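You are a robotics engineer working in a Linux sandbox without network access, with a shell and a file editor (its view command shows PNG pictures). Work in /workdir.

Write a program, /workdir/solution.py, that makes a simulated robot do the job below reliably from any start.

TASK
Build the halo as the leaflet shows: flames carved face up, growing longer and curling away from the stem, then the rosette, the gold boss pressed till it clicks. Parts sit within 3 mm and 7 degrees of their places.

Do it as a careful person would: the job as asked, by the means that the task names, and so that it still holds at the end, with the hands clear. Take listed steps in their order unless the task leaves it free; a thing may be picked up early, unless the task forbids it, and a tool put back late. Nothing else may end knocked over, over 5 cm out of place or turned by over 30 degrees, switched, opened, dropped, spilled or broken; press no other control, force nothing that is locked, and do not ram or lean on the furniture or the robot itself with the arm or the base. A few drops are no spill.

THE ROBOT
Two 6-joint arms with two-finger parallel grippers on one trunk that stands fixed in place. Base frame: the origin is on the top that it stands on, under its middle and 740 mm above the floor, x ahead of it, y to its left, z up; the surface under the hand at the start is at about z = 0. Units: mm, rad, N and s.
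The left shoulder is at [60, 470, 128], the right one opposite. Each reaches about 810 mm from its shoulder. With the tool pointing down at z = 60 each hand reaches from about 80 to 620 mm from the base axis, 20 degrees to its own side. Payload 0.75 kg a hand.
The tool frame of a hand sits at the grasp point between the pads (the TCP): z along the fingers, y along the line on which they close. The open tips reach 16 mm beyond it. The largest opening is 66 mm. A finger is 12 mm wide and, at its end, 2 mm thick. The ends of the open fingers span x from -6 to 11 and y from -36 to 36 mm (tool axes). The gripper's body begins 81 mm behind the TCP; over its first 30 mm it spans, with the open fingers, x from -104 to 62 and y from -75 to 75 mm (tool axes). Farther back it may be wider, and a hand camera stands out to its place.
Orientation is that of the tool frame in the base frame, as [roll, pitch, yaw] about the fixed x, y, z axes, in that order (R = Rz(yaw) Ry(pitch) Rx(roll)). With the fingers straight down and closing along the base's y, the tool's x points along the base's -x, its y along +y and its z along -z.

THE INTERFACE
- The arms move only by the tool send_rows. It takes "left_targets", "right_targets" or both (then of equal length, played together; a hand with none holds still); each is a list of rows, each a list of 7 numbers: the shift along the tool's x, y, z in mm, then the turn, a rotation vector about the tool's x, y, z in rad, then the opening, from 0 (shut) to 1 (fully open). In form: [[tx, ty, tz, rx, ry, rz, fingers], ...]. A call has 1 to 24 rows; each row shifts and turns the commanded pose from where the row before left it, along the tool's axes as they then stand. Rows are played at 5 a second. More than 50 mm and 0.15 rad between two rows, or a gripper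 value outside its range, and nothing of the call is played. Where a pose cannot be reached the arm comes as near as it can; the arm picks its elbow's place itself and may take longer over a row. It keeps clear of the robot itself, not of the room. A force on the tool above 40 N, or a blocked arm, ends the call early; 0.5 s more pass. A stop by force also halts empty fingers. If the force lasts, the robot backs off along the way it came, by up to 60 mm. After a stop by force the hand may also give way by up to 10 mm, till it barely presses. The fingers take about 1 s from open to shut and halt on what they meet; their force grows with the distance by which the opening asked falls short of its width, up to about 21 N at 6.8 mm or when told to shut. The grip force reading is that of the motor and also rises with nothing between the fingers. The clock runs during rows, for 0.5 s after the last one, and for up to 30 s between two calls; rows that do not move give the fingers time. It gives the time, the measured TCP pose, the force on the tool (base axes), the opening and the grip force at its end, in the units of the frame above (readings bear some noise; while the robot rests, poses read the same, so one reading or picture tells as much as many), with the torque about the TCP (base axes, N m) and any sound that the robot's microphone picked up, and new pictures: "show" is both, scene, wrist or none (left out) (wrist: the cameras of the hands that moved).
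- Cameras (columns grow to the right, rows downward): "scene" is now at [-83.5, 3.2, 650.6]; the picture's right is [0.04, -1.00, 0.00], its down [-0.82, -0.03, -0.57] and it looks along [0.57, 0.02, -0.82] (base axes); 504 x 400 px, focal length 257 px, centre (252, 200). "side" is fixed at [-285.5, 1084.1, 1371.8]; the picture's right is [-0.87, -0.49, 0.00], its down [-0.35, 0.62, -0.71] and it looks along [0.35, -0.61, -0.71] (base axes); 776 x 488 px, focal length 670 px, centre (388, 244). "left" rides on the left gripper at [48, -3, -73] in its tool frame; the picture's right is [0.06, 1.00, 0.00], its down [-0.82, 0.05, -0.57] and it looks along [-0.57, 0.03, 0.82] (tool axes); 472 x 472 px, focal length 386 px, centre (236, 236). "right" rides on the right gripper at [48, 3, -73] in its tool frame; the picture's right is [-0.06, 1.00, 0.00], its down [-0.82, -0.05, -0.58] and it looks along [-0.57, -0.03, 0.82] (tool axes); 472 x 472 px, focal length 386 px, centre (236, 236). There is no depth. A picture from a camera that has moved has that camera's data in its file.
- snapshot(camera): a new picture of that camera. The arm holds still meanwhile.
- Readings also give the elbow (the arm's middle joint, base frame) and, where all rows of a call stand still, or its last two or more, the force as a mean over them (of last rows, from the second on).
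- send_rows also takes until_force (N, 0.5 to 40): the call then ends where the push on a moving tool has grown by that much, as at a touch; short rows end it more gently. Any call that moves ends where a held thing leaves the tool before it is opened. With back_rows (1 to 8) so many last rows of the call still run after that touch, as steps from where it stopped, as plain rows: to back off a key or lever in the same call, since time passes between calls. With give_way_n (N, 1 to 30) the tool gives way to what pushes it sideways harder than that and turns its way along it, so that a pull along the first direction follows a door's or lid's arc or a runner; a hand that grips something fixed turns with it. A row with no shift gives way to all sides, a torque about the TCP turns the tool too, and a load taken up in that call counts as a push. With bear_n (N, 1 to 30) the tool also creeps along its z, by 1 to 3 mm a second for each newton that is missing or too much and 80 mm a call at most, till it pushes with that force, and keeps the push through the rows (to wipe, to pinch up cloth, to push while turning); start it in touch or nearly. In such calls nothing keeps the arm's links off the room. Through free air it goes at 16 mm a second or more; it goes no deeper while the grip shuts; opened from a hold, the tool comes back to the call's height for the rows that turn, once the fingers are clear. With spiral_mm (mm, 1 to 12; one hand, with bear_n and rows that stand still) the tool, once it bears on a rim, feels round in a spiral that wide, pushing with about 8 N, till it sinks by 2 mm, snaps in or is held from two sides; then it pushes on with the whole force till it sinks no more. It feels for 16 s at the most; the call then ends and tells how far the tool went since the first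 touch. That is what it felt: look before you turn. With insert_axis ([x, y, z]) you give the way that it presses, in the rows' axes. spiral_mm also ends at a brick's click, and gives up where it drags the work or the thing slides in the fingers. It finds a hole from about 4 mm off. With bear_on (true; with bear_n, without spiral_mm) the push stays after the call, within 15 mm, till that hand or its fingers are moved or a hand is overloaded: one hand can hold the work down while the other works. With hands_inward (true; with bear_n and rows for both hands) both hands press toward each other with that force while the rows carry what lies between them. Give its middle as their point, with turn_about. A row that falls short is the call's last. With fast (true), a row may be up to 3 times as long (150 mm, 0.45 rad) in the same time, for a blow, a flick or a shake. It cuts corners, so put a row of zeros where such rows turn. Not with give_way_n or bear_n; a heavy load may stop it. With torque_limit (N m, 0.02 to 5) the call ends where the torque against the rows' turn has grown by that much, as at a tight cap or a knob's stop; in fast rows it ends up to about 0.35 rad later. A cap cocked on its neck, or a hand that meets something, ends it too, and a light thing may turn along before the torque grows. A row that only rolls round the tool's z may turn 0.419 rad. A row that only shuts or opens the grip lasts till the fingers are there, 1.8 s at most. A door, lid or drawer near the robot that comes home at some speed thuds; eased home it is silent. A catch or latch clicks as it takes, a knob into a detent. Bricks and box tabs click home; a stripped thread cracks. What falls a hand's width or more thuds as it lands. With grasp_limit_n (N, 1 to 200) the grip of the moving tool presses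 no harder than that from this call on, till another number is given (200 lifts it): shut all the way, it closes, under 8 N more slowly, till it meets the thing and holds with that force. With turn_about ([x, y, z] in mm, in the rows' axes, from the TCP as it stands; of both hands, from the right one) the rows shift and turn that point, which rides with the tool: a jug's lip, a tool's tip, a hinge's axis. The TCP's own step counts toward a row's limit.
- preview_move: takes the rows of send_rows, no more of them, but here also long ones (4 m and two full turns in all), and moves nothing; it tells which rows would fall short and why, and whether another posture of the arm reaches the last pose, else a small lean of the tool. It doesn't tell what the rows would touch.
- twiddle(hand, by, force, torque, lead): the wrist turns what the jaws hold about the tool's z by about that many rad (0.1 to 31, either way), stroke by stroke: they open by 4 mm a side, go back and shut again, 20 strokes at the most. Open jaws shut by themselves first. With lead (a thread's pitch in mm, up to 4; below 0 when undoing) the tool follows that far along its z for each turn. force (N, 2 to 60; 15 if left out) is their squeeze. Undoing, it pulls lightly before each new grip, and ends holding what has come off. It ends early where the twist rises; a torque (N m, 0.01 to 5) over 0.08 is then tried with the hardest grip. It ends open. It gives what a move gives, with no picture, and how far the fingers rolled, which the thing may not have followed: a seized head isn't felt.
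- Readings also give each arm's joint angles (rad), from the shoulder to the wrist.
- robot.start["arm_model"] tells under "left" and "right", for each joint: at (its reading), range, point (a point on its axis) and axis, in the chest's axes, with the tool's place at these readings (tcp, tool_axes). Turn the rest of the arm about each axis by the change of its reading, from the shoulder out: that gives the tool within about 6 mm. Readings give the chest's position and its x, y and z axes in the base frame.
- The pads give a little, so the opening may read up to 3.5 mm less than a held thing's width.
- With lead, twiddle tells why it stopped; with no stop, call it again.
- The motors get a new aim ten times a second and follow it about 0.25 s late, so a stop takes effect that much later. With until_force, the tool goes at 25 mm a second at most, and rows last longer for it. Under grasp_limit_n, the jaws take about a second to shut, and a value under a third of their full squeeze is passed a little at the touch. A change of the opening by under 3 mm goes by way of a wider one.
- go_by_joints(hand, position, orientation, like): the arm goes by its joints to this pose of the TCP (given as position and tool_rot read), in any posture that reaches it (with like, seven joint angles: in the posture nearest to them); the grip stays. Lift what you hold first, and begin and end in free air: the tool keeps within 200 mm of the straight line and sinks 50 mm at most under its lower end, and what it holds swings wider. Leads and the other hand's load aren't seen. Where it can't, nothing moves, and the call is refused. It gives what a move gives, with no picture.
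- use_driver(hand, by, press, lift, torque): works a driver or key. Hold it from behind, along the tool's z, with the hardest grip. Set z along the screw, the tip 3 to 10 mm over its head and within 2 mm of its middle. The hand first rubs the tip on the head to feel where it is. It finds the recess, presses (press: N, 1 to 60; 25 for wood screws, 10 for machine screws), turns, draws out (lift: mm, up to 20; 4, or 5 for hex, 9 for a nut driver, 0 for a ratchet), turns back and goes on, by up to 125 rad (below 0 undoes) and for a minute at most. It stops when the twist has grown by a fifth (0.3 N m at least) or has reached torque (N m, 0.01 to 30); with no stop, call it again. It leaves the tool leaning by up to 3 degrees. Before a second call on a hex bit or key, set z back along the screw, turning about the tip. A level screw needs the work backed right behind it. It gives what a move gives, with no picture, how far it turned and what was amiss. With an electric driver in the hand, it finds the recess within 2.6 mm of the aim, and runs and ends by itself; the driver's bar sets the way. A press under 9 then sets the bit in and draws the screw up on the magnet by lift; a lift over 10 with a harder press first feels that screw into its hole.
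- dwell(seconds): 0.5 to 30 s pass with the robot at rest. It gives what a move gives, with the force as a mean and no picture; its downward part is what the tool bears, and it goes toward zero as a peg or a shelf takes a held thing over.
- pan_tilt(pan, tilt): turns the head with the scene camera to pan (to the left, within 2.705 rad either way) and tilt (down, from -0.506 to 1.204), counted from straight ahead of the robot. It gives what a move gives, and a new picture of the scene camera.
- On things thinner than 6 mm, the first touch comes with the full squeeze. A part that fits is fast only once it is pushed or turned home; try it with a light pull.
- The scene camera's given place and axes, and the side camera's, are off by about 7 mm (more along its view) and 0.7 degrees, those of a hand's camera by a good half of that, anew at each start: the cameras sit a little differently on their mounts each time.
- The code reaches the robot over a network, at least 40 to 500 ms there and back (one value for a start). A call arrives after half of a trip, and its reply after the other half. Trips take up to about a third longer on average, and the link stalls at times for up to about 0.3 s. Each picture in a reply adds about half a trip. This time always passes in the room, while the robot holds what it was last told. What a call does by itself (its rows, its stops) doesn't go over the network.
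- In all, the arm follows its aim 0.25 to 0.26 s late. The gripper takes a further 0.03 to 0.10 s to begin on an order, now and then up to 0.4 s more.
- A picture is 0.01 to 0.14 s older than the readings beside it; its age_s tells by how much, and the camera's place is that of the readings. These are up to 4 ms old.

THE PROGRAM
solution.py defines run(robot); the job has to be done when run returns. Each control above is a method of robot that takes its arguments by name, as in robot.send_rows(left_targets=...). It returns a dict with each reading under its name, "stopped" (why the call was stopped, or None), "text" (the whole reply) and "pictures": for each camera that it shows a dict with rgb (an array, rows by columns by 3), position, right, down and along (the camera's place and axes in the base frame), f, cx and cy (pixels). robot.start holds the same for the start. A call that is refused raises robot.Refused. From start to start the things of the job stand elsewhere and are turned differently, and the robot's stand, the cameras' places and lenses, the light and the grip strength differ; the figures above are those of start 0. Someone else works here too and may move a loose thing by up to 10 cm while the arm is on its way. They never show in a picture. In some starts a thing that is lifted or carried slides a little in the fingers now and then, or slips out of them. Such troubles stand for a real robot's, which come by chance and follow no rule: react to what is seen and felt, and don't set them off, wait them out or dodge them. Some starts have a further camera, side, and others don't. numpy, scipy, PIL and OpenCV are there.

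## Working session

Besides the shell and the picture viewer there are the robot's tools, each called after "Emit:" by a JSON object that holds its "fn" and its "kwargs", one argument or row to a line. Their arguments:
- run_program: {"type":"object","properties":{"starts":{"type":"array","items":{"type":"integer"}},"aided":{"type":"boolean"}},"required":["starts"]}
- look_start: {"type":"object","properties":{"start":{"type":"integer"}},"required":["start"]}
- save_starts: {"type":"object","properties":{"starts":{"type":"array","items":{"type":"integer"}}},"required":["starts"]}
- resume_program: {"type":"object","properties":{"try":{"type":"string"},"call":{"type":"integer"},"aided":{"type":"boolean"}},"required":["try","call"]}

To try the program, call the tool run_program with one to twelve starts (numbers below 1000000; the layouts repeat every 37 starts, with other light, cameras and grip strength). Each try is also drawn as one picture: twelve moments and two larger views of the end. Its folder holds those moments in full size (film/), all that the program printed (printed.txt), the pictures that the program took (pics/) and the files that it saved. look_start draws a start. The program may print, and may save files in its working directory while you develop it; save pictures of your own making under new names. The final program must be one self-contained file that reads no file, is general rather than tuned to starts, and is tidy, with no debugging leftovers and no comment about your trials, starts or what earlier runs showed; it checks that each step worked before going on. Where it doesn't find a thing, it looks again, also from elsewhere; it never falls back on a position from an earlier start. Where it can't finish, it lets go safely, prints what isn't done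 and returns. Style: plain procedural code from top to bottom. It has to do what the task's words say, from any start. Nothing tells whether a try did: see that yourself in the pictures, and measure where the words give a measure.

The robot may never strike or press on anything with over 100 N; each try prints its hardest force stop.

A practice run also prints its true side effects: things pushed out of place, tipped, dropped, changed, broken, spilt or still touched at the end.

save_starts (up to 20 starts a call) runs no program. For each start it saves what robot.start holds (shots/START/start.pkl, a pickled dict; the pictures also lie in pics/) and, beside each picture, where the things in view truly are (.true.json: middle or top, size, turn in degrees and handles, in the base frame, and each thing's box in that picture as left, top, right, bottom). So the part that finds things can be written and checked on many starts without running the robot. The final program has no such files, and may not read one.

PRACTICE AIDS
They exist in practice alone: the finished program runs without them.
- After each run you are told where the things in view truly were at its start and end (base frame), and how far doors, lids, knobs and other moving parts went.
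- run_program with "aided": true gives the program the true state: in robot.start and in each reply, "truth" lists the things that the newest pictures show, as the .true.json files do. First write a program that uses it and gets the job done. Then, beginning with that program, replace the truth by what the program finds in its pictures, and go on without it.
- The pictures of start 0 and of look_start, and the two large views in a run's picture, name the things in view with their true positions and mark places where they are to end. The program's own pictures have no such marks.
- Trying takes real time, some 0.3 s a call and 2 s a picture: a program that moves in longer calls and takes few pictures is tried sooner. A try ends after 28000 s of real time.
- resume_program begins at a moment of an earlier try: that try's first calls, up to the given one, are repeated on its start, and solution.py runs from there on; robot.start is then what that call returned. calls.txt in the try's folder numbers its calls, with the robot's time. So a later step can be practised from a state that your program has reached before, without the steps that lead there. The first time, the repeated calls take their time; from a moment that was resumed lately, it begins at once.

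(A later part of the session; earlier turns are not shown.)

Emit:
{"fn": "run_program", "kwargs": {
  "starts": [16,17,18,19,20,21,22,23],
  "aided": true
}}

```text
start 16: the program ran to its end; ended at 2656 s after 661 calls; force stops 1, the hardest at 48 N; side effects: none; picture: runs/029_start16/film.png
truly, at the start (base frame, mm): halo disc middle [288.0, -15.0, 19.0], turned -93.0 degrees; crown flame middle [115.0, -155.0, 8.0], turned 57.0 degrees; left long flame middle [191.0, 343.0, 8.0], turned -118.0 degrees; right long flame middle [250.0, -140.0, 8.0], turned 17.0 degrees; left medium flame middle [134.0, 153.0, 8.0], turned -140.0 degrees; right medium flame middle [393.0, 268.0, 8.0], turned -68.0 degrees; left short flame middle [378.0, -190.0, 8.0], turned -96.0 degrees; right short flame middle [365.0, 137.0, 8.0], turned 23.0 degrees; left tiny flame middle [235.0, 132.0, 8.0], turned -165.0 degrees; right tiny flame middle [209.0, -334.0, 8.0], turned -36.0 degrees; lotus rosette middle [506.0, -440.0, 7.0], turned 159.0 degrees; gold boss middle [497.0, 327.0, 9.0], turned 35.0 degrees; halo leaflet middle [579.0, -65.0, 133.0], turned -101.0 degrees
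truly, at the end (base frame, mm): halo disc middle [298.0, 8.0, 19.0], turned 112.0 degrees; crown flame middle [182.0, -37.0, 8.0], turned -159.0 degrees; left long flame middle [221.0, -77.0, 8.0], turned -123.0 degrees; right long flame middle [184.0, 18.0, 8.0], turned 165.0 degrees; left medium flame middle [277.0, -87.0, 8.0], turned -86.0 degrees; right medium flame middle [239.0, 69.0, 12.0], turned -175.0 degrees; left short flame middle [324.0, -64.0, 8.0], turned -50.0 degrees; right short flame middle [291.0, 95.0, 12.0], turned 84.0 degrees; left tiny flame middle [311.0, 213.0, 8.0], turned -45.0 degrees; right tiny flame middle [209.0, -334.0, 8.0], turned -36.0 degrees; lotus rosette middle [506.0, -440.0, 7.0], turned 159.0 degrees; gold boss middle [497.0, 327.0, 9.0], turned 35.0 degrees; bud finial middle [240.0, 450.0, 21.0], turned -90.0 degrees; lantern roof middle [365.0, 545.0, 32.0], turned -90.0 degrees; battery candle middle [240.0, 650.0, 31.0], turned -90.0 degrees; lantern base middle [335.0, 790.0, 20.0], turned -90.0 degrees
Not done: right short flame, left tiny flame, right tiny flame, rosette, boss

start 17: the program ran to its end; ended at 1920 s after 579 calls; force stops 0; side effects: none; picture: runs/029_start17/film.png
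truly, at the start (base frame, mm): halo disc middle [260.0, 27.0, 19.0], turned 85.0 degrees; crown flame middle [134.0, -180.0, 8.0], turned -97.0 degrees; left long flame middle [335.0, 320.0, 8.0], turned -13.0 degrees; right long flame middle [123.0, -302.0, 8.0], turned -111.0 degrees; left medium flame middle [320.0, 222.0, 8.0], turned 116.0 degrees; right medium flame middle [243.0, -210.0, 8.0], turned -81.0 degrees; left short flame middle [379.0, -188.0, 8.0], turned 84.0 degrees; right short flame middle [196.0, 172.0, 8.0], turned 111.0 degrees; left tiny flame middle [164.0, 253.0, 8.0], turned -137.0 degrees; right tiny flame middle [312.0, -303.0, 8.0], turned 30.0 degrees; lotus rosette middle [410.0, 2.0, 7.0], turned -73.0 degrees; gold boss middle [82.0, 21.0, 9.0], turned 169.0 degrees; lantern roof middle [315.0, 545.0, 32.0], turned -90.0 degrees; bud finial middle [190.0, 450.0, 21.0], turned -90.0 degrees; battery candle middle [190.0, 650.0, 31.0], turned -90.0 degrees; lantern leaflet middle [568.0, 790.0, 133.0], turned -90.0 degrees
truly, at the end (base frame, mm): halo disc middle [194.0, -12.0, 19.0], turned -71.0 degrees; crown flame middle [311.0, 29.0, 8.0], turned 20.0 degrees; left long flame middle [274.0, 70.0, 8.0], turned 56.0 degrees; right long flame middle [307.0, -26.0, 8.0], turned -16.0 degrees; left medium flame middle [219.0, 83.0, 8.0], turned 91.0 degrees; right medium flame middle [271.0, -70.0, 8.0], turned -53.0 degrees; left short flame middle [171.0, 62.0, 8.0], turned 126.0 degrees; right short flame middle [221.0, -83.0, 8.0], turned -90.0 degrees; left tiny flame middle [147.0, 20.0, 8.0], turned 162.0 degrees; right tiny flame middle [176.0, -65.0, 8.0], turned -125.0 degrees; lotus rosette middle [218.0, -3.0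, 23.0], turned 19.0 degrees; gold boss middle [238.0, -124.0, 11.0], turned -173.0 degrees; lantern roof middle [315.0, 545.0, 32.0], turned -90.0 degrees; bud finial middle [190.0, 450.0, 21.0], turned -90.0 degrees; battery candle middle [190.0, 650.0, 31.0], turned -90.0 degrees; lantern base middle [285.0, 790.0, 20.0], turned -90.0 degrees
The halo is built and the boss has clicked.

start 18: the program crashed; ended at 319 s after 86 calls; force stops 0; side effects: none; picture: runs/029_start18/film.png
truly, at the start (base frame, mm): halo disc middle [152.0, 42.0, 19.0], turned 169.0 degrees; crown flame middle [468.0, -450.0, 8.0], turned -95.0 degrees; left long flame middle [372.0, 265.0, 8.0], turned -152.0 degrees; right long flame middle [414.0, -302.0, 8.0], turned 159.0 degrees; left medium flame middle [269.0, 379.0, 8.0], turned 25.0 degrees; right medium flame middle [366.0, 77.0, 8.0], turned -106.0 degrees; left short flame middle [305.0, -358.0, 8.0], turned 1.0 degrees; right short flame middle [313.0, -21.0, 8.0], turned -97.0 degrees; left tiny flame middle [198.0, 238.0, 8.0], turned 88.0 degrees; right tiny flame middle [447.0, -102.0, 8.0], turned 159.0 degrees; lotus rosette middle [381.0, -202.0, 7.0], turned 112.0 degrees; gold boss middle [265.0, -186.0, 9.0], turned -144.0 degrees; lantern roof middle [365.0, 545.0, 32.0], turned -90.0 degrees; bud finial middle [240.0, 450.0, 21.0], turned -90.0 degrees; battery candle middle [240.0, 650.0, 31.0], turned -90.0 degrees; lantern base middle [335.0, 790.0, 20.0], turned -90.0 degrees
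truly, at the end (base frame, mm): halo disc middle [225.0, -22.0, 19.0], turned 37.0 degrees; crown flame middle [216.0, 39.0, 24.0], turned 115.0 degrees; left long flame middle [372.0, 265.0, 8.0], turned -152.0 degrees; right long flame middle [414.0, -302.0, 8.0], turned 159.0 degrees; left medium flame middle [269.0, 379.0, 8.0], turned 25.0 degrees; right medium flame middle [366.0, 77.0, 8.0], turned -106.0 degrees; left short flame middle [305.0, -358.0, 8.0], turned 1.0 degrees; right short flame middle [313.0, -21.0, 8.0], turned -97.0 degrees; left tiny flame middle [198.0, 238.0, 8.0], turned 88.0 degrees; right tiny flame middle [447.0, -102.0, 8.0], turned 159.0 degrees; lotus rosette middle [381.0, -202.0, 7.0], turned 112.0 degrees; gold boss middle [265.0, -186.0, 9.0], turned -144.0 degrees; bud finial middle [240.0, 450.0, 21.0], turned -90.0 degrees; lantern roof middle [365.0, 545.0, 32.0], turned -90.0 degrees; battery candle middle [240.0, 650.0, 31.0], turned -90.0 degrees; lantern base middle [335.0, 790.0, 20.0], turned -90.0 degrees
Traceback (most recent call last):
  File "solution.py", line 1627, in run
    amiss = build()
  File "solution.py", line 1618, in build
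    if not add(name):
           ~~~^^^^^^
  File "solution.py", line 1722, in add
    ok=_add(name);say('RESULT',name,ok,dbg_tell(name))
  File "solution.py", line 1563, in add
    if not survey([name]):
           ~~~~~~^^^^^^^^
  File "solution.py", line 1002, in survey
    inspect(place)
    ~~~~~~~^^^^^^^
  File "solution.py", line 970, in inspect
    pose = trace(view, name, place, 130, np.arange(0, 2 * np.pi, np.pi / 40))
  File "solution.py", line 704, in trace
    pattern[outline[:, 1], outline[:, 0], :2] = -np.c_[ways.real, ways.imag] / top.sum()
    ~~~~~~~^^^^^^^^^^^^^^^^^^^^^^^^^^^^^^^^^^
IndexError: index 157 is out of bounds for axis 1 with size 157

start 19: the program ran to its end; ended at 4265 s after 1179 calls; force stops 0; side effects: none; picture: runs/029_start19/film.png
truly, at the start (base frame, mm): halo disc middle [267.0, 33.0, 19.0], turned -103.0 degrees; crown flame middle [272.0, -306.0, 8.0], turned -35.0 degrees; left long flame middle [552.0, 283.0, 8.0], turned 125.0 degrees; right long flame middle [432.0, 24.0, 8.0], turned 58.0 degrees; left medium flame middle [396.0, 204.0, 8.0], turned -125.0 degrees; right medium flame middle [343.0, -161.0, 8.0], turned -107.0 degrees; left short flame middle [132.0, -225.0, 8.0], turned -73.0 degrees; right short flame middle [350.0, 381.0, 8.0], turned 108.0 degrees; left tiny flame middle [192.0, 207.0, 8.0], turned 101.0 degrees; right tiny flame middle [434.0, -195.0, 8.0], turned 36.0 degrees; lotus rosette middle [163.0, -115.0, 7.0], turned -134.0 degrees; gold boss middle [276.0, 290.0, 9.0], turned -64.0 degrees; halo leaflet middle [610.0, -43.0, 133.0], turned -87.0 degrees; bud finial middle [240.0, 450.0, 21.0], turned -90.0 degrees
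truly, at the end (base frame, mm): halo disc middle [191.0, -2.0, 19.0], turned -71.0 degrees; crown flame middle [309.0, 38.0, 8.0], turned 18.0 degrees; left long flame middle [272.0, 79.0, 8.0], turned 54.0 degrees; right long flame middle [304.0, -18.0, 8.0], turned -18.0 degrees; left medium flame middle [217.0, 92.0, 8.0], turned 90.0 degrees; right medium flame middle [268.0, -61.0, 8.0], turned -54.0 degrees; left short flame middle [169.0, 71.0, 8.0], turned 127.0 degrees; right short flame middle [217.0, -74.0, 8.0], turned -89.0 degrees; left tiny flame middle [128.0, 42.0, 8.0], turned -137.0 degrees; right tiny flame middle [173.0, -55.0, 8.0], turned -125.0 degrees; lotus rosette middle [216.0, 6.0, 23.0], turned -26.0 degrees; gold boss middle [276.0, 145.0, 9.0], turned 82.0 degrees; bud finial middle [240.0, 450.0, 21.0], turned -90.0 degrees; lantern roof middle [365.0, 545.0, 32.0], turned -90.0 degrees; battery candle middle [240.0, 650.0, 31.0], turned -90.0 degrees; lantern base middle [335.0, 790.0, 20.0], turned -90.0 degrees
Not done: boss

start 20: the program crashed; ended at 370 s after 102 calls; force stops 1, the hardest at 40 N; side effects: none; picture: runs/029_start20/film.png
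truly, at the start (base frame, mm): halo disc middle [216.0, -131.0, 19.0], turned 1.0 degrees; crown flame middle [352.0, -446.0, 8.0], turned 122.0 degrees; left long flame middle [272.0, 91.0, 8.0], turned 121.0 degrees; right long flame middle [381.0, -179.0, 8.0], turned -91.0 degrees; left medium flame middle [354.0, 319.0, 8.0], turned 158.0 degrees; right medium flame middle [96.0, -8.0, 8.0], turned -95.0 degrees; left short flame middle [305.0, -293.0, 8.0], turned 128.0 degrees; right short flame middle [376.0, 188.0, 8.0], turned -155.0 degrees; left tiny flame middle [396.0, 103.0, 8.0], turned -125.0 degrees; right tiny flame middle [70.0, -268.0, 8.0], turned -158.0 degrees; lotus rosette middle [440.0, -295.0, 7.0], turned -76.0 degrees; gold boss middle [351.0, -79.0, 9.0], turned 89.0 degrees; lantern roof middle [365.0, 495.0, 32.0], turned -90.0 degrees; bud finial middle [240.0, 400.0, 21.0], turned -90.0 degrees; battery candle middle [240.0, 600.0, 31.0], turned -90.0 degrees; lantern leaflet middle [618.0, 740.0, 133.0], turned -90.0 degrees
truly, at the end (base frame, mm): halo disc middle [197.0, -22.0, 19.0], turned -37.0 degrees; crown flame middle [414.0, -49.0, 8.0], turned 122.0 degrees; left long flame middle [280.0, 210.0, 8.0], turned -12.0 degrees; right long flame middle [381.0, -179.0, 8.0], turned -91.0 degrees; left medium flame middle [354.0, 319.0, 8.0], turned 158.0 degrees; right medium flame middle [96.0, -8.0, 8.0], turned -95.0 degrees; left short flame middle [305.0, -293.0, 8.0], turned 128.0 degrees; right short flame middle [376.0, 188.0, 8.0], turned -155.0 degrees; left tiny flame middle [396.0, 103.0, 8.0], turned -125.0 degrees; right tiny flame middle [70.0, -268.0, 8.0], turned -158.0 degrees; lotus rosette middle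 [440.0, -295.0, 7.0], turned -76.0 degrees; gold boss middle [351.0, -79.0, 9.0], turned 89.0 degrees; lantern roof middle [365.0, 495.0, 32.0], turned -90.0 degrees; bud finial middle [240.0, 400.0, 21.0], turned -90.0 degrees; battery candle middle [240.0, 600.0, 31.0], turned -90.0 degrees; lantern base middle [335.0, 740.0, 20.0], turned -90.0 degrees
Traceback (most recent call last):
  File "solution.py", line 1627, in run
    amiss = build()
  File "solution.py", line 1618, in build
    if not add(name):
           ~~~^^^^^^
  File "solution.py", line 1722, in add
    ok=_add(name);say('RESULT',name,ok,dbg_tell(name))
  File "solution.py", line 1563, in add
    if not survey([name]):
           ~~~~~~^^^^^^^^
  File "solution.py", line 992, in survey
    inspect(blob['place'])
    ~~~~~~~^^^^^^^^^^^^^^^
  File "solution.py", line 970, in inspect
    pose = trace(view, name, place, 130, np.arange(0, 2 * np.pi, np.pi / 40))
  File "solution.py", line 704, in trace
    pattern[outline[:, 1], outline[:, 0], :2] = -np.c_[ways.real, ways.imag] / top.sum()
    ~~~~~~~^^^^^^^^^^^^^^^^^^^^^^^^^^^^^^^^^^
IndexError: index 157 is out of bounds for axis 1 with size 157

start 21: the program crashed; ended at 390 s after 113 calls; force stops 0; side effects: none; picture: runs/029_start21/film.png
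truly, at the start (base frame, mm): halo disc middle [317.0, -9.0, 19.0], turned 25.0 degrees; crown flame middle [88.0, -242.0, 8.0], turned -105.0 degrees; left long flame middle [339.0, 166.0, 8.0], turned 56.0 degrees; right long flame middle [449.0, -224.0, 8.0], turned 30.0 degrees; left medium flame middle [526.0, 266.0, 8.0], turned 38.0 degrees; right medium flame middle [166.0, 282.0, 8.0], turned 76.0 degrees; left short flame middle [346.0, -341.0, 8.0], turned 17.0 degrees; right short flame middle [433.0, 338.0, 8.0], turned -34.0 degrees; left tiny flame middle [471.0, -37.0, 8.0], turned -49.0 degrees; right tiny flame middle [402.0, -412.0, 8.0], turned 169.0 degrees; lotus rosette middle [254.0, -298.0, 7.0], turned 33.0 degrees; gold boss middle [160.0, 71.0, 9.0], turned 154.0 degrees; lantern roof middle [365.0, 545.0, 32.0], turned -90.0 degrees; bud finial middle [240.0, 450.0, 21.0], turned -90.0 degrees; battery candle middle [240.0, 650.0, 31.0], turned -90.0 degrees; lantern leaflet middle [619.0, 790.0, 133.0], turned -90.0 degrees
truly, at the end (base frame, mm): halo disc middle [176.0, -10.0, 19.0], turned -75.0 degrees; crown flame middle [254.0, -26.0, 24.0], turned 36.0 degrees; left long flame middle [339.0, 166.0, 8.0], turned 56.0 degrees; right long flame middle [449.0, -224.0, 8.0], turned 30.0 degrees; left medium flame middle [526.0, 266.0, 8.0], turned 38.0 degrees; right medium flame middle [166.0, 282.0, 8.0], turned 76.0 degrees; left short flame middle [346.0, -341.0, 8.0], turned 17.0 degrees; right short flame middle [433.0, 338.0, 8.0], turned -34.0 degrees; left tiny flame middle [471.0, -37.0, 8.0], turned -49.0 degrees; right tiny flame middle [402.0, -412.0, 8.0], turned 169.0 degrees; lotus rosette middle [254.0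, -298.0, 7.0], turned 33.0 degrees; gold boss middle [273.0, 168.0, 9.0], turned 87.0 degrees; bud finial middle [240.0, 450.0, 21.0], turned -90.0 degrees; lantern roof middle [365.0, 545.0, 32.0], turned -90.0 degrees; battery candle middle [240.0, 650.0, 31.0], turned -90.0 degrees; halo leaflet middle [619.0, -10.0, 133.0], turned -90.0 degrees
Traceback (most recent call last):
  File "solution.py", line 1627, in run
    amiss = build()
  File "solution.py", line 1618, in build
    if not add(name):
           ~~~^^^^^^
  File "solution.py", line 1722, in add
    ok=_add(name);say('RESULT',name,ok,dbg_tell(name))
  File "solution.py", line 1563, in add
    if not survey([name]):
           ~~~~~~^^^^^^^^
  File "solution.py", line 992, in survey
    inspect(blob['place'])
    ~~~~~~~^^^^^^^^^^^^^^^
  File "solution.py", line 970, in inspect
    pose = trace(view, name, place, 130, np.arange(0, 2 * np.pi, np.pi / 40))
  File "solution.py", line 704, in trace
    pattern[outline[:, 1], outline[:, 0], :2] = -np.c_[ways.real, ways.imag] / top.sum()
    ~~~~~~~^^^^^^^^^^^^^^^^^^^^^^^^^^^^^^^^^^
IndexError: index 157 is out of bounds for axis 1 with size 157

start 22: the program ran to its end; ended at 4104 s after 1208 calls; force stops 0; side effects: none; picture: runs/029_start22/film.png
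truly, at the start (base frame, mm): halo disc middle [358.0, 7.0, 19.0], turned 151.0 degrees; crown flame middle [543.0, -388.0, 8.0], turned -19.0 degrees; left long flame middle [191.0, 104.0, 8.0], turned -48.0 degrees; right long flame middle [409.0, -190.0, 8.0], turned 99.0 degrees; left medium flame middle [317.0, 222.0, 8.0], turned -85.0 degrees; right medium flame middle [416.0, 194.0, 8.0], turned -70.0 degrees; left short flame middle [116.0, -103.0, 8.0], turned -158.0 degrees; right short flame middle [205.0, 230.0, 8.0], turned 101.0 degrees; left tiny flame middle [399.0, 371.0, 8.0], turned -78.0 degrees; right tiny flame middle [318.0, -219.0, 8.0], turned -47.0 degrees; lotus rosette middle [515.0, -237.0, 7.0], turned 160.0 degrees; gold boss middle [186.0, -33.0, 9.0], turned 53.0 degrees; halo leaflet middle [619.0, 51.0, 133.0], turned -89.0 degrees
truly, at the end (base frame, mm): halo disc middle [207.0, -52.0, 19.0], turned -62.0 degrees; crown flame middle [317.0, 7.0, 8.0], turned 28.0 degrees; left long flame middle [274.0, 41.0, 8.0], turned 64.0 degrees; right long flame middle [321.0, -48.0, 8.0], turned -8.0 degrees; left medium flame middle [217.0, 45.0, 8.0], turned 100.0 degrees; right medium flame middle [293.0, -97.0, 8.0], turned -44.0 degrees; left short flame middle [173.0, 17.0, 8.0], turned 136.0 degrees; right short flame middle [218.0, -13.0, 24.0], turned -31.0 degrees; left tiny flame middle [156.0, -28.0, 8.0], turned 172.0 degrees; right tiny flame middle [198.0, -107.0, 8.0], turned -116.0 degrees; lotus rosette middle [405.0, -105.0, 7.0], turned -149.0 degrees; gold boss middle [276.0, -172.0, 9.0], turned 104.0 degrees; bud finial middle [240.0, 450.0, 21.0], turned -90.0 degrees; lantern roof middle [365.0, 545.0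, 32.0], turned -90.0 degrees; battery candle middle [240.0, 650.0, 31.0], turned -90.0 degrees; lantern base middle [335.0, 790.0, 20.0], turned -90.0 degrees
Not done: rosette, boss

start 23: the program ran to its end; ended at 1415 s after 412 calls; force stops 0; side effects: none; picture: runs/029_start23/film.png
truly, at the start (base frame, mm): halo disc middle [390.0, -55.0, 19.0], turned 9.0 degrees; crown flame middle [174.0, -81.0, 8.0], turned -158.0 degrees; left long flame middle [184.0, 96.0, 8.0], turned 0.0 degrees; right long flame middle [184.0, -3.0, 8.0], turned -4.0 degrees; left medium flame middle [295.0, 170.0, 8.0], turned -1.0 degrees; right medium flame middle [288.0, 88.0, 8.0], turned 13.0 degrees; left short flame middle [328.0, -350.0, 8.0], turned -119.0 degrees; right short flame middle [433.0, 277.0, 8.0], turned -49.0 degrees; left tiny flame middle [372.0, 383.0, 8.0], turned -91.0 degrees; right tiny flame middle [270.0, -159.0, 8.0], turned 98.0 degrees; lotus rosette middle [517.0, -371.0, 7.0], turned -33.0 degrees; gold boss middle [164.0, 263.0, 9.0], turned -78.0 degrees; halo leaflet middle [619.0, -10.0, 133.0], turned -90.0 degrees
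truly, at the end (base frame, mm): halo disc middle [221.0, -21.0, 19.0], turned 32.0 degrees; crown flame middle [155.0, 85.0, 8.0], turned 122.0 degrees; left long flame middle [293.0, 121.0, 14.0], turned -113.0 degrees; right long flame middle [210.0, 93.0, 8.0], turned 85.0 degrees; left medium flame middle [295.0, 169.0, 8.0], turned -2.0 degrees; right medium flame middle [292.0, 81.0, 8.0], turned 16.0 degrees; left short flame middle [328.0, -350.0, 8.0], turned -119.0 degrees; right short flame middle [433.0, 277.0, 8.0], turned -49.0 degrees; left tiny flame middle [372.0, 383.0, 8.0], turned -91.0 degrees; right tiny flame middle [270.0, -159.0, 8.0], turned 98.0 degrees; lotus rosette middle [517.0, -371.0, 7.0], turned -33.0 degrees; gold boss middle [164.0, 263.0, 9.0], turned -78.0 degrees; bud finial middle [240.0, 450.0, 21.0], turned -90.0 degrees; lantern roof middle [365.0, 545.0, 32.0], turned -90.0 degrees; battery candle middle [240.0, 650.0, 31.0], turned -90.0 degrees; lantern base middle [335.0, 790.0, 20.0], turned -90.0 degrees
Not done: left medium flame, right medium flame, left short flame, right short flame, left tiny flame, right tiny flame, rosette, boss
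```

```bash
cd /workdir; for s in 16 17 19 22 23 18 20 21; do echo "== $s"; grep -E "LANDED|RESULT|made out|STOP|nudge|halo moved|slide halo|hooked|drift" runs/029_start$s/log.txt | sed 's/^## //; s/flame//g' | cut -c1-170 | uniq -f1 | head -60; done
```

```text
== 16
22 drift [0.0 0.0 0.0 | 0.0 0.0 0.0]
106 LANDED crown  ([97.0, -100.0, 8.0], 118.0, 'tilt', 0, [0.0, 16.0]) r=141
106 halo moved [79.1 11.3 0.0 | 0.0 0.0 0.0]
131 RESULT crown  True ([178.0, -23.0, 8.0], -159.0, 'tilt', 0, [0.0, 16.0])
141 l t484 [227.1 -55.5  61.2] F [1.8, -5.2, 2.3] op 0.0  STOP? HEARD thud  
144 LANDED left long  ([244.0, 228.0, 8.0], -119.0, 'tilt', 0, [0.0, 16.0]) r=221
166 RESULT left long  True ([217.0, -63.0, 8.0], -123.0, 'tilt', 0, [0.0, 16.0])
178 LANDED right long  ([202.0, -26.0, 24.0], 137.0, 'tilt', 2, [15.0, 33.0]) r=77
180 made out right long  [224.1 -44.0 16.0 | 0.0 0.0 139.5] [206.2 -34.1  23. ] ([202.0, -26.0, 24.0], 137.0, 'tilt', 2, [15.0, 33.0])
195 RESULT right long  True ([181.0, 31.0, 8.0], 164.0, 'tilt', 0, [0.0, 16.0])
221 LANDED left medium  ([206.0, -116.0, 8.0], -14.0, 'tilt', 0, [0.0, 16.0]) r=139
223 nudge left medium  right [ 28.3 -28.3   0. ]
248 RESULT left medium  True ([275.0, -76.0, 8.0], -87.0, 'tilt', 0, [0.0, 16.0])
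260 LANDED right medium  ([248.0, 97.0, 12.0], 177.0, 'tilt', 90, [-27.0, 52.0]) r=94
275 made out right medium  [197.7 -33.9 16.0 | 0.0 0.0 171.0] [181.7 -35.   23. ] ([248.0, 97.0, 12.0], 177.0, 'tilt', 90, [-27.0, 52.0])
298 made out right medium  [197.0 -33.9 16.0 | 0.0 0.0 171.0] [181. -35.  23.] ([248.0, 97.0, 12.0], 177.0, 'tilt', 90, [-27.0, 52.0])
321 made out right medium  [197.7 -33.2 16.0 | 0.0 0.0 171.0] [181.7 -34.3  23. ] ([248.0, 97.0, 12.0], 177.0, 'tilt', 90, [-27.0, 52.0])
330 made out right medium  [356.0 130.4 -7.2 | -4.2 7.3 23.6] [369.5 140.5  -2.6] ([248.0, 97.0, 12.0], 177.0, 'tilt', 90, [-27.0, 52.0])
351 made out right medium  [197.7 -33.9 16.0 | 0.0 0.0 171.0] [181.7 -35.   23. ] ([248.0, 97.0, 12.0], 177.0, 'tilt', 90, [-27.0, 52.0])
360 made out right medium  [354.9 128.9 -5.0 | -4.7 6.9 24.0] [368.3 139.1  -0.4] ([248.0, 97.0, 12.0], 177.0, 'tilt', 90, [-27.0, 52.0])
379 made out right medium  [197.0 -33.9 16.0 | 0.0 0.0 171.0] [181. -35.  23.] ([248.0, 97.0, 12.0], 177.0, 'tilt', 90, [-27.0, 52.0])
388 made out right medium  [200.6 -30.5 16.0 | 0.0 0.0 171.0] [184.6 -31.6  23. ] ([248.0, 97.0, 12.0], 177.0, 'tilt', 90, [-27.0, 52.0])
397 made out right medium  [200.7 -29.9 16.0 | 0.0 0.0 171.0] [184.7 -31.   23. ] ([248.0, 97.0, 12.0], 177.0, 'tilt', 90, [-27.0, 52.0])
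406 made out right medium  [200.1 -30.7 16.0 | 0.0 0.0 171.0] [184.1 -31.8  23. ] ([248.0, 97.0, 12.0], 177.0, 'tilt', 90, [-27.0, 52.0])
429 made out right medium  [197.7 -33.2 16.0 | 0.0 0.0 171.0] [181.7 -34.3  23. ] ([248.0, 97.0, 12.0], 177.0, 'tilt', 90, [-27.0, 52.0])
452 made out right medium  [197.7 -33.9 16.0 | 0.0 0.0 171.0] [181.7 -35.   23. ] ([248.0, 97.0, 12.0], 177.0, 'tilt', 90, [-27.0, 52.0])
475 made out right medium  [197.0 -33.9 16.0 | 0.0 0.0 171.0] [181. -35.  23.] ([248.0, 97.0, 12.0], 177.0, 'tilt', 90, [-27.0, 52.0])
479 RESULT right medium  False ([248.0, 97.0, 12.0], 177.0, 'tilt', 90, [-27.0, 52.0])
493 LANDED left short  ([351.0, -121.0, 8.0], -63.0, 'tilt', 0, [0.0, 16.0]) r=150
517 RESULT left short  True ([323.0, -53.0, 8.0], -49.0, 'tilt', 0, [0.0, 16.0])
523 l t2044 [240.7 116.9  33.9] F [0.3, 1.1, 2.0] op 58.4   STOP stopped in row 6 (left hand): the force on the tool passed its limit at 48 N (the readings are from after
550 LANDED right short  ([329.0, 120.0, 8.0], 30.0, 'tilt', 0, [0.0, 16.0]) r=126
589 hooked
659 RESULT right short  False ([291.0, 95.0, 12.0], 84.0, 'tilt', 90, [-23.0, 47.0])
== 17
22 drift [0.0 0.0 0.0 | 0.0 0.0 0.0]
93 LANDED crown  ([372.0, -80.0, 8.0], 32.0, 'tilt', 0, [0.0, 16.0]) r=190
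111 RESULT crown  True ([303.0, 31.0, 8.0], 18.0, 'tilt', 0, [0.0, 16.0])
121 LANDED left long  ([294.0, 142.0, 8.0], -55.0, 'tilt', 0, [0.0, 16.0]) r=170
142 RESULT left long  True ([268.0, 70.0, 8.0], 54.0, 'tilt', 0, [0.0, 16.0])
166 LANDED right long  ([218.0, -96.0, 17.0], 53.0, 'tilt', 17, [-3.0, 36.0]) r=96
168 made out right long  [196.8 -119.6 10.6 | 1.2 -4.3 54.2] [ 204.8 -101.4   18.9] ([218.0, -96.0, 17.0], 53.0, 'tilt', 17, [-3.0, 36.0])
200 RESULT right long  True ([300.0, -25.0, 8.0], -19.0, 'tilt', 0, [0.0, 16.0])
211 LANDED left medium  ([292.0, 170.0, 8.0], -162.0, 'tilt', 0, [0.0, 16.0]) r=191
232 RESULT left medium  True ([213.0, 82.0, 8.0], 91.0, 'tilt', 0, [0.0, 16.0])
242 LANDED right medium  ([255.0, -167.0, 8.0], -80.0, 'tilt', 0, [0.0, 16.0]) r=171
278 RESULT right medium  True ([266.0, -68.0, 8.0], -56.0, 'tilt', 0, [0.0, 16.0])
288 LANDED left short  ([341.0, -102.0, 8.0], 111.0, 'tilt', 0, [0.0, 16.0]) r=170
308 RESULT left short  True ([167.0, 63.0, 8.0], 128.0, 'tilt', 0, [0.0, 16.0])
331 LANDED right short  ([280.0, 112.0, 8.0], -24.0, 'tilt', 0, [0.0, 16.0]) r=138
333 nudge right short  left [ 0. 40.  0.]
356 RESULT right short  True ([215.0, -79.0, 8.0], -91.0, 'tilt', 0, [0.0, 16.0])
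369 LANDED left tiny  ([179.0, 221.0, 8.0], -167.0, 'tilt', 0, [0.0, 16.0]) r=221
400 RESULT left tiny  True ([146.0, 22.0, 8.0], 163.0, 'tilt', 0, [0.0, 16.0])
413 LANDED right tiny  ([281.0, -210.0, 8.0], 145.0, 'tilt', 0, [0.0, 16.0]) r=221
438 RESULT right tiny  True ([175.0, -58.0, 8.0], -126.0, 'tilt', 0, [0.0, 16.0])
451 LANDED rosette ([317.0, -4.0, 22.0], -6.0, 'tilt', 0, [15.0, 28.0]) r=108
470 made out rosette [307.5 -2.5 13.9 | 0.2 -0.1 39.1] [307.5  -2.5  20.9] ([317.0, -4.0, 22.0], -6.0, 'tilt', 0, [15.0, 28.0])
487 RESULT rosette True ([218.0, -3.0, 23.0], 19.0, 'tilt', 0, [16.0, 29.0])
513 LANDED boss ([238.0, -124.0, 11.0], -173.0, 'tilt', 90, [-2.0, 25.0]) r=124
576 RESULT boss False ([238.0, -124.0, 11.0], -173.0, 'tilt', 90, [-2.0, 25.0])
== 19
22 drift [0.0 0.0 0.0 | 0.0 0.0 0.0]
77 LANDED crown  ([314.0, -104.0, 8.0], -14.0, 'tilt', 0, [0.0, 16.0]) r=154
98 RESULT crown  True ([303.0, 29.0, 8.0], 16.0, 'tilt', 0, [0.0, 16.0])
107 l t378 [249.9  62.5  60.6] F [3.7, -9.3, -0.8] op 0.0  STOP? HEARD thud  
109 LANDED left long  ([379.0, 124.0, 8.0], 105.0, 'tilt', 0, [0.0, 16.0]) r=216
134 RESULT left long  True ([268.0, 70.0, 8.0], 53.0, 'tilt', 0, [0.0, 16.0])
155 LANDED right long  ([361.0, -143.0, 24.0], -4.0, 'tilt', 3, [13.0, 34.0]) r=212
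168 made out right long  [328.9 -144.5 15.9 | 1.1 2.7 -3.9] [ 349.5 -141.9   22. ] ([361.0, -143.0, 24.0], -4.0, 'tilt', 3, [13.0, 34.0])
190 RESULT right long  True ([296.0, -26.0, 8.0], -21.0, 'tilt', 0, [0.0, 16.0])
199 l t697 [261.1 106.6  60.1] F [4.3, -7.3, -3.4] op 43.4  STOP? HEARD thud  
202 LANDED left medium  ([290.0, 110.0, 12.0], 47.0, 'tilt', 26, [-12.0, 37.0]) r=140
204 made out left medium  [267.5 94.5 7.4 | -6.4 -0.9 50.0] [279.9 104.8  14.3] ([290.0, 110.0, 12.0], 47.0, 'tilt', 26, [-12.0, 37.0])
204 nudge left medium  left [-15.3  37.    0. ]
212 made out left medium  [266.8 97.0 7.7 | -8.3 3.4 49.2] [279.6 107.4  13.3] ([289.0, 113.0, 12.0], 47.0, 'tilt', 23, [-11.0, 34.0])
212 nudge left medium  left [-15.3  37.    0. ]
220 made out left medium  [263.5 101.8 -1.5 | -0.2 -2.3 47.6] [276.4 110.8   6.1] ([286.0, 117.0, 8.0], 47.0, 'tilt', 0, [0.0, 16.0])
220 nudge left medium  left [-15.3  37.    0. ]
246 RESULT left medium  True ([218.0, 87.0, 8.0], 87.0, 'tilt', 0, [0.0, 16.0])
257 LANDED right medium  ([344.0, -151.0, 8.0], -96.0, 'tilt', 0, [0.0, 16.0]) r=206
286 RESULT right medium  True ([254.0, -67.0, 8.0], -59.0, 'tilt', 0, [0.0, 16.0])
297 LANDED left short  ([133.0, -144.0, 8.0], -19.0, 'tilt', 0, [0.0, 16.0]) r=163
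299 nudge left short  right [-40.   0.   0.]
346 RESULT left short  True ([167.0, 71.0, 8.0], 123.0, 'tilt', 0, [0.0, 16.0])
369 LANDED right short  ([342.0, 119.0, 8.0], -17.0, 'tilt', 0, [0.0, 16.0]) r=184
389 RESULT right short  True ([208.0, -78.0, 8.0], -93.0, 'tilt', 0, [0.0, 16.0])
402 LANDED left tiny  ([99.0, 153.0, 8.0], 154.0, 'tilt', 179, [-1.0, 16.0]) r=183
467 RESULT left tiny  False ([99.0, 153.0, 8.0], 154.0, 'tilt', 179, [-1.0, 16.0])
481 LANDED right tiny  ([434.0, -195.0, 8.0], 36.0, 'tilt', 0, [0.0, 16.0]) r=304
484 made out right tiny  [117.3 13.1 2.3 | 24.7 -2.3 124.7] [113.4  16.3  11.6] ([434.0, -195.0, 8.0], 36.0, 'tilt', 0, [0.0, 16.0])
487 nudge right tiny  left [15.3 37.   0. ]
527 RESULT right tiny  True ([167.0, -54.0, 9.0], -129.0, 'tilt', 0, [1.0, 18.0])
538 LANDED rosette ([260.0, -93.0, 16.0], -63.0, 'tilt', 22, [-4.0, 35.0]) r=112
540 nudge rosette right [ 15.3 -37.    0. ]
548 nudge rosette right [ -0. -40.   0.]
585 RESULT rosette True ([216.0, 5.0, 23.0], -26.0, 'tilt', 0, [16.0, 29.0])
595 LANDED boss ([265.0, 132.0, 9.0], 87.0, 'tilt', 180, [0.0, 17.0]) r=139
1177 RESULT boss False ([276.0, 145.0, 9.0], 82.0, 'tilt', 180, [0.0, 17.0])
== 22
22 drift [0.0 0.0 0.0 | 0.0 0.0 0.0]
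102 LANDED crown  ([385.0, -47.0, 8.0], 8.0, 'tilt', 0, [0.0, 16.0]) r=190
144 RESULT crown  True ([297.0, 26.0, 8.0], 15.0, 'tilt', 0, [0.0, 16.0])
154 LANDED left long  ([306.0, 135.0, 8.0], 36.0, 'tilt', 0, [0.0, 16.0]) r=172
177 RESULT left long  True ([261.0, 70.0, 8.0], 54.0, 'tilt', 0, [0.0, 16.0])
188 LANDED right long  ([362.0, -110.0, 8.0], 34.0, 'tilt', 0, [0.0, 16.0]) r=195
213 RESULT right long  True ([292.0, -28.0, 8.0], -21.0, 'tilt', 0, [0.0, 16.0])
224 LANDED left medium  ([274.0, 140.0, 8.0], 22.0, 'tilt', 0, [0.0, 16.0]) r=158
244 RESULT left medium  True ([210.0, 85.0, 8.0], 89.0, 'tilt', 0, [0.0, 16.0])
254 LANDED right medium  ([326.0, 5.0, 18.0], -75.0, 'tilt', 16, [0.0, 37.0]) r=124
256 made out right medium  [315.3 23.9 16.1 | 3.9 17.0 -73.8] [323.9   8.8  18.5] ([326.0, 5.0, 18.0], -75.0, 'tilt', 16, [0.0, 37.0])
285 RESULT right medium  True ([255.0, -67.0, 8.0], -56.0, 'tilt', 0, [0.0, 16.0])
296 LANDED left short  ([131.0, -71.0, 8.0], -150.0, 'tilt', 0, [0.0, 16.0]) r=102
329 RESULT left short  True ([165.0, 70.0, 8.0], 124.0, 'tilt', 0, [0.0, 16.0])
340 LANDED right short  ([221.0, 25.0, 24.0], -36.0, 'tilt', 0, [16.0, 32.0]) r=29
345 made out right short  [205.8 32.4 16.0 | 0.0 0.0 -36.0] [217.1  27.8  23. ] ([221.0, 25.0, 24.0], -36.0, 'tilt', 0, [16.0, 32.0])
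345 nudge right short  left [-28.3  28.3   0. ]
356 made out right short  [192.5 42.7 16.0 | 0.0 0.0 -36.0] [203.9  38.2  23. ] ([208.0, 36.0, 24.0], -35.0, 'tilt', 0, [16.0, 32.0])
371 made out right short  [192.0 41.3 16.0 | 0.0 0.0 -36.0] [203.4  36.8  23. ] ([207.0, 34.0, 24.0], -36.0, 'tilt', 0, [16.0, 32.0])
386 made out right short  [191.5 40.0 16.0 | 0.0 0.0 -36.0] [202.9  35.4  23. ] ([206.0, 32.0, 24.0], -38.0, 'tilt', 0, [16.0, 32.0])
401 made out right short  [190.9 40.0 16.0 | 0.0 0.0 -40.5] [201.9  34.5  23. ] ([206.0, 31.0, 24.0], -39.0, 'tilt', 0, [16.0, 32.0])
416 made out right short  [190.8 37.4 16.0 | 0.0 0.0 -40.5] [201.8  32.   23. ] ([205.0, 29.0, 24.0], -42.0, 'tilt', 0, [16.0, 32.0])
431 made out right short  [190.7 36.8 16.0 | 0.0 0.0 -45.0] [201.2  30.5  23. ] ([205.0, 28.0, 24.0], -44.0, 'tilt', 0, [16.0, 32.0])
446 made out right short  [192.5 36.4 16.0 | 0.0 0.0 -45.0] [203.   30.2  23. ] ([206.0, 27.0, 24.0], -46.0, 'tilt', 0, [16.0, 32.0])
461 made out right short  [192.9 38.0 16.0 | 0.0 0.0 -49.5] [202.9  31.   23. ] ([206.0, 28.0, 24.0], -48.0, 'tilt', 0, [16.0, 32.0])
476 made out right short  [193.8 38.5 16.0 | 0.0 0.0 -49.5] [203.8  31.4  23. ] ([207.0, 28.0, 24.0], -49.0, 'tilt', 0, [16.0, 32.0])
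491 made out right short  [194.0 37.6 16.0 | 0.0 0.0 -49.5] [204.   30.5  23. ] ([207.0, 28.0, 24.0], -51.0, 'tilt', 0, [16.0, 32.0])
506 made out right short  [192.2 38.5 16.0 | 0.0 0.0 -54.0] [201.7  30.7  23. ] ([205.0, 27.0, 24.0], -53.0, 'tilt', 0, [16.0, 32.0])
521 made out right short  [192.3 38.3 16.0 | 0.0 0.0 -54.0] [201.7  30.5  23. ] ([205.0, 27.0, 24.0], -54.0, 'tilt', 0, [16.0, 32.0])
532 RESULT right short  False ([205.0, 27.0, 24.0], -55.0, 'tilt', 0, [16.0, 32.0])
547 LANDED left tiny  ([331.0, 182.0, 8.0], -147.0, 'tilt', 0, [0.0, 16.0]) r=220
574 RESULT left tiny  True ([138.0, 31.0, 8.0], 159.0, 'tilt', 0, [0.0, 16.0])
591 LANDED right tiny  ([217.0, -94.0, 8.0], 151.0, 'tilt', 0, [0.0, 16.0]) r=97
593 made out right tiny  [224.1 -98.8 2.0 | -2.0 -0.2 150.9] [216.1 -97.1   8.8] ([217.0, -94.0, 8.0], 151.0, 'tilt', 0, [0.0, 16.0])
596 nudge right tiny  right [-15.3 -37.    0. ]
629 RESULT right tiny  True ([161.0, -57.0, 9.0], -128.0, 'tilt', 0, [1.0, 17.0])
642 LANDED rosette ([408.0, -105.0, 7.0], -166.0, 'tilt', 0, [0.0, 13.0]) r=230
1206 RESULT rosette False ([405.0, -105.0, 7.0], -149.0, 'tilt', 0, [0.0, 13.0])
== 23
22 drift [0.0 0.0 0.0 | 0.0 0.0 0.0]
116 r t408 [160.1  63.9  61.4] F [1.3, 3.1, 1.9] op 0.0  STOP? HEARD thud  
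118 LANDED crown  ([146.0, -122.0, 8.0], 89.0, 'tilt', 0, [0.0, 16.0]) r=133
139 RESULT crown  True ([156.0, 82.0, 8.0], 123.0, 'tilt', 0, [0.0, 16.0])
151 LANDED left long  ([290.0, 128.0, 17.0], -108.0, 'tilt', 17, [-4.0, 38.0]) r=159
153 made out left long  [296.0 153.4 20.8 | 11.7 -0.2 -109.4] [284.7 135.4  24.4] ([290.0, 128.0, 17.0], -108.0, 'tilt', 17, [-4.0, 38.0])
158 made out left long  [295.1 149.9 16.0 | -0.0 -0.0 -112.5] [283.6 132.9  23. ] ([290.0, 128.0, 17.0], -108.0, 'tilt', 17, [-4.0, 38.0])
163 made out left long  [295.0 149.3 16.0 | -0.0 -0.0 -112.5] [283.6 132.3  23. ] ([290.0, 128.0, 17.0], -108.0, 'tilt', 17, [-4.0, 38.0])
168 made out left long  [296.0 153.6 20.9 | 12.1 0.6 -109.2] [284.7 135.5  24.4] ([290.0, 128.0, 17.0], -108.0, 'tilt', 17, [-4.0, 38.0])
173 made out left long  [295.1 150.1 16.0 | -0.0 -0.0 -112.5] [283.7 133.1  23. ] ([290.0, 128.0, 17.0], -108.0, 'tilt', 17, [-4.0, 38.0])
178 made out left long  [295.5 150.0 16.0 | -0.0 -0.0 -112.5] [284. 133.  23.] ([290.0, 128.0, 17.0], -108.0, 'tilt', 17, [-4.0, 38.0])
183 made out left long  [296.2 153.4 20.4 | 11.5 -0.6 -109.5] [284.8 135.4  24.1] ([290.0, 128.0, 17.0], -108.0, 'tilt', 17, [-4.0, 38.0])
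188 made out left long  [296.3 153.4 20.5 | 11.5 -0.2 -109.6] [284.9 135.4  24.2] ([290.0, 128.0, 17.0], -108.0, 'tilt', 17, [-4.0, 38.0])
193 made out left long  [295.1 150.0 16.0 | -0.0 -0.0 -112.5] [283.7 133.   23. ] ([290.0, 128.0, 17.0], -108.0, 'tilt', 17, [-4.0, 38.0])
198 made out left long  [296.4 153.3 20.0 | 11.4 -0.2 -109.5] [285.1 135.3  23.8] ([290.0, 128.0, 17.0], -108.0, 'tilt', 17, [-4.0, 38.0])
203 made out left long  [296.2 153.1 19.7 | 10.1 -1.4 -109.9] [284.8 135.3  24. ] ([290.0, 128.0, 17.0], -108.0, 'tilt', 17, [-4.0, 38.0])
208 made out left long  [295.1 150.5 16.0 | -0.0 -0.0 -112.5] [283.7 133.5  23. ] ([290.0, 128.0, 17.0], -108.0, 'tilt', 17, [-4.0, 38.0])
213 made out left long  [296.1 153.3 20.1 | 11.4 -0.4 -109.6] [284.7 135.3  23.8] ([290.0, 128.0, 17.0], -108.0, 'tilt', 17, [-4.0, 38.0])
214 RESULT left long  False ([290.0, 128.0, 17.0], -108.0, 'tilt', 17, [-4.0, 38.0])
226 r t810 [202.8  74.7  61.6] F [0.0, -1.6, 1.8] op 0.1  STOP? HEARD thud  
228 LANDED right long  ([333.0, -87.0, 8.0], -21.0, 'tilt', 0, [0.0, 16.0]) r=158
271 RESULT right long  True ([210.0, 93.0, 8.0], 85.0, 'tilt', 0, [0.0, 16.0])
284 made out left medium  [267.4 172.4 16.0 | 0.0 0.0 -4.5] [282.7 167.6  23. ] ([295.0, 169.0, 8.0], -2.0, 'tilt', 0, [0.0, 16.0])
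294 made out left medium  [267.0 173.2 16.0 | 0.0 0.0 -4.5] [282.3 168.4  23. ] ([295.0, 169.0, 8.0], -2.0, 'tilt', 0, [0.0, 16.0])
304 made out left medium  [267.3 172.6 16.0 | 0.0 0.0 -4.5] [282.6 167.8  23. ] ([295.0, 169.0, 8.0], -2.0, 'tilt', 0, [0.0, 16.0])
314 made out left medium  [266.9 173.4 16.0 | 0.0 0.0 -4.5] [282.2 168.6  23. ] ([295.0, 169.0, 8.0], -2.0, 'tilt', 0, [0.0, 16.0])
324 made out left medium  [267.2 172.8 16.0 | 0.0 0.0 -4.5] [282.5 168.   23. ] ([295.0, 169.0, 8.0], -2.0, 'tilt', 0, [0.0, 16.0])
334 made out left medium  [266.8 172.9 16.0 | 0.0 0.0 -4.5] [282.1 168.1  23. ] ([295.0, 169.0, 8.0], -2.0, 'tilt', 0, [0.0, 16.0])
344 made out left medium  [267.1 173.1 16.0 | 0.0 0.0 -4.5] [282.4 168.2  23. ] ([295.0, 169.0, 8.0], -2.0, 'tilt', 0, [0.0, 16.0])
354 made out left medium  [267.4 173.2 16.0 | 0.0 0.0 -4.5] [282.7 168.4  23. ] ([295.0, 169.0, 8.0], -2.0, 'tilt', 0, [0.0, 16.0])
364 made out left medium  [267.0 173.3 16.0 | 0.0 0.0 -4.5] [282.3 168.5  23. ] ([295.0, 169.0, 8.0], -2.0, 'tilt', 0, [0.0, 16.0])
374 made out left medium  [267.3 172.7 16.0 | 0.0 0.0 -4.5] [282.6 167.9  23. ] ([295.0, 169.0, 8.0], -2.0, 'tilt', 0, [0.0, 16.0])
384 made out left medium  [266.9 173.5 16.0 | 0.0 0.0 -4.5] [282.2 168.7  23. ] ([295.0, 169.0, 8.0], -2.0, 'tilt', 0, [0.0, 16.0])
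394 made out left medium  [267.2 172.9 16.0 | 0.0 0.0 -4.5] [282.5 168.1  23. ] ([295.0, 169.0, 8.0], -2.0, 'tilt', 0, [0.0, 16.0])
404 made out left medium  [266.8 173.0 16.0 | 0.0 0.0 -4.5] [282.1 168.2  23. ] ([295.0, 169.0, 8.0], -2.0, 'tilt', 0, [0.0, 16.0])
410 RESULT left medium  False ([295.0, 169.0, 8.0], -2.0, 'tilt', 0, [0.0, 16.0])
== 18
23 drift [0.0 0.0 0.0 | 0.0 0.0 0.0]
84 LANDED crown  ([216.0, 39.0, 24.0], 115.0, 'tilt', 0, [16.0, 32.0]) r=43
== 20
22 drift [0.0 0.0 0.0 | 0.0 0.0 0.0]
41 l t159 [ 30.2 149.5  92.4] F [1.5, 8.0, -0.6] op 56.9   STOP None 
88 drift [0.0 0.0 0.0 | 0.0 0.0 0.0]
99 LANDED crown  ([414.0, -49.0, 8.0], 122.0, 'tilt', 179, [-1.0, 16.0]) r=210
101 r t368 [ 264.7 -560.9  205. ] F [-2.2, 1.2, -1.0] op 66.0   STOP stopped in row 9 (right hand): the force on the tool passed its limit at 40 N (the readings are from 
== 21
22 drift [0.0 0.0 0.0 | 0.0 0.0 0.0]
111 LANDED crown  ([254.0, -26.0, 24.0], 36.0, 'tilt', 0, [16.0, 32.0]) r=58
```

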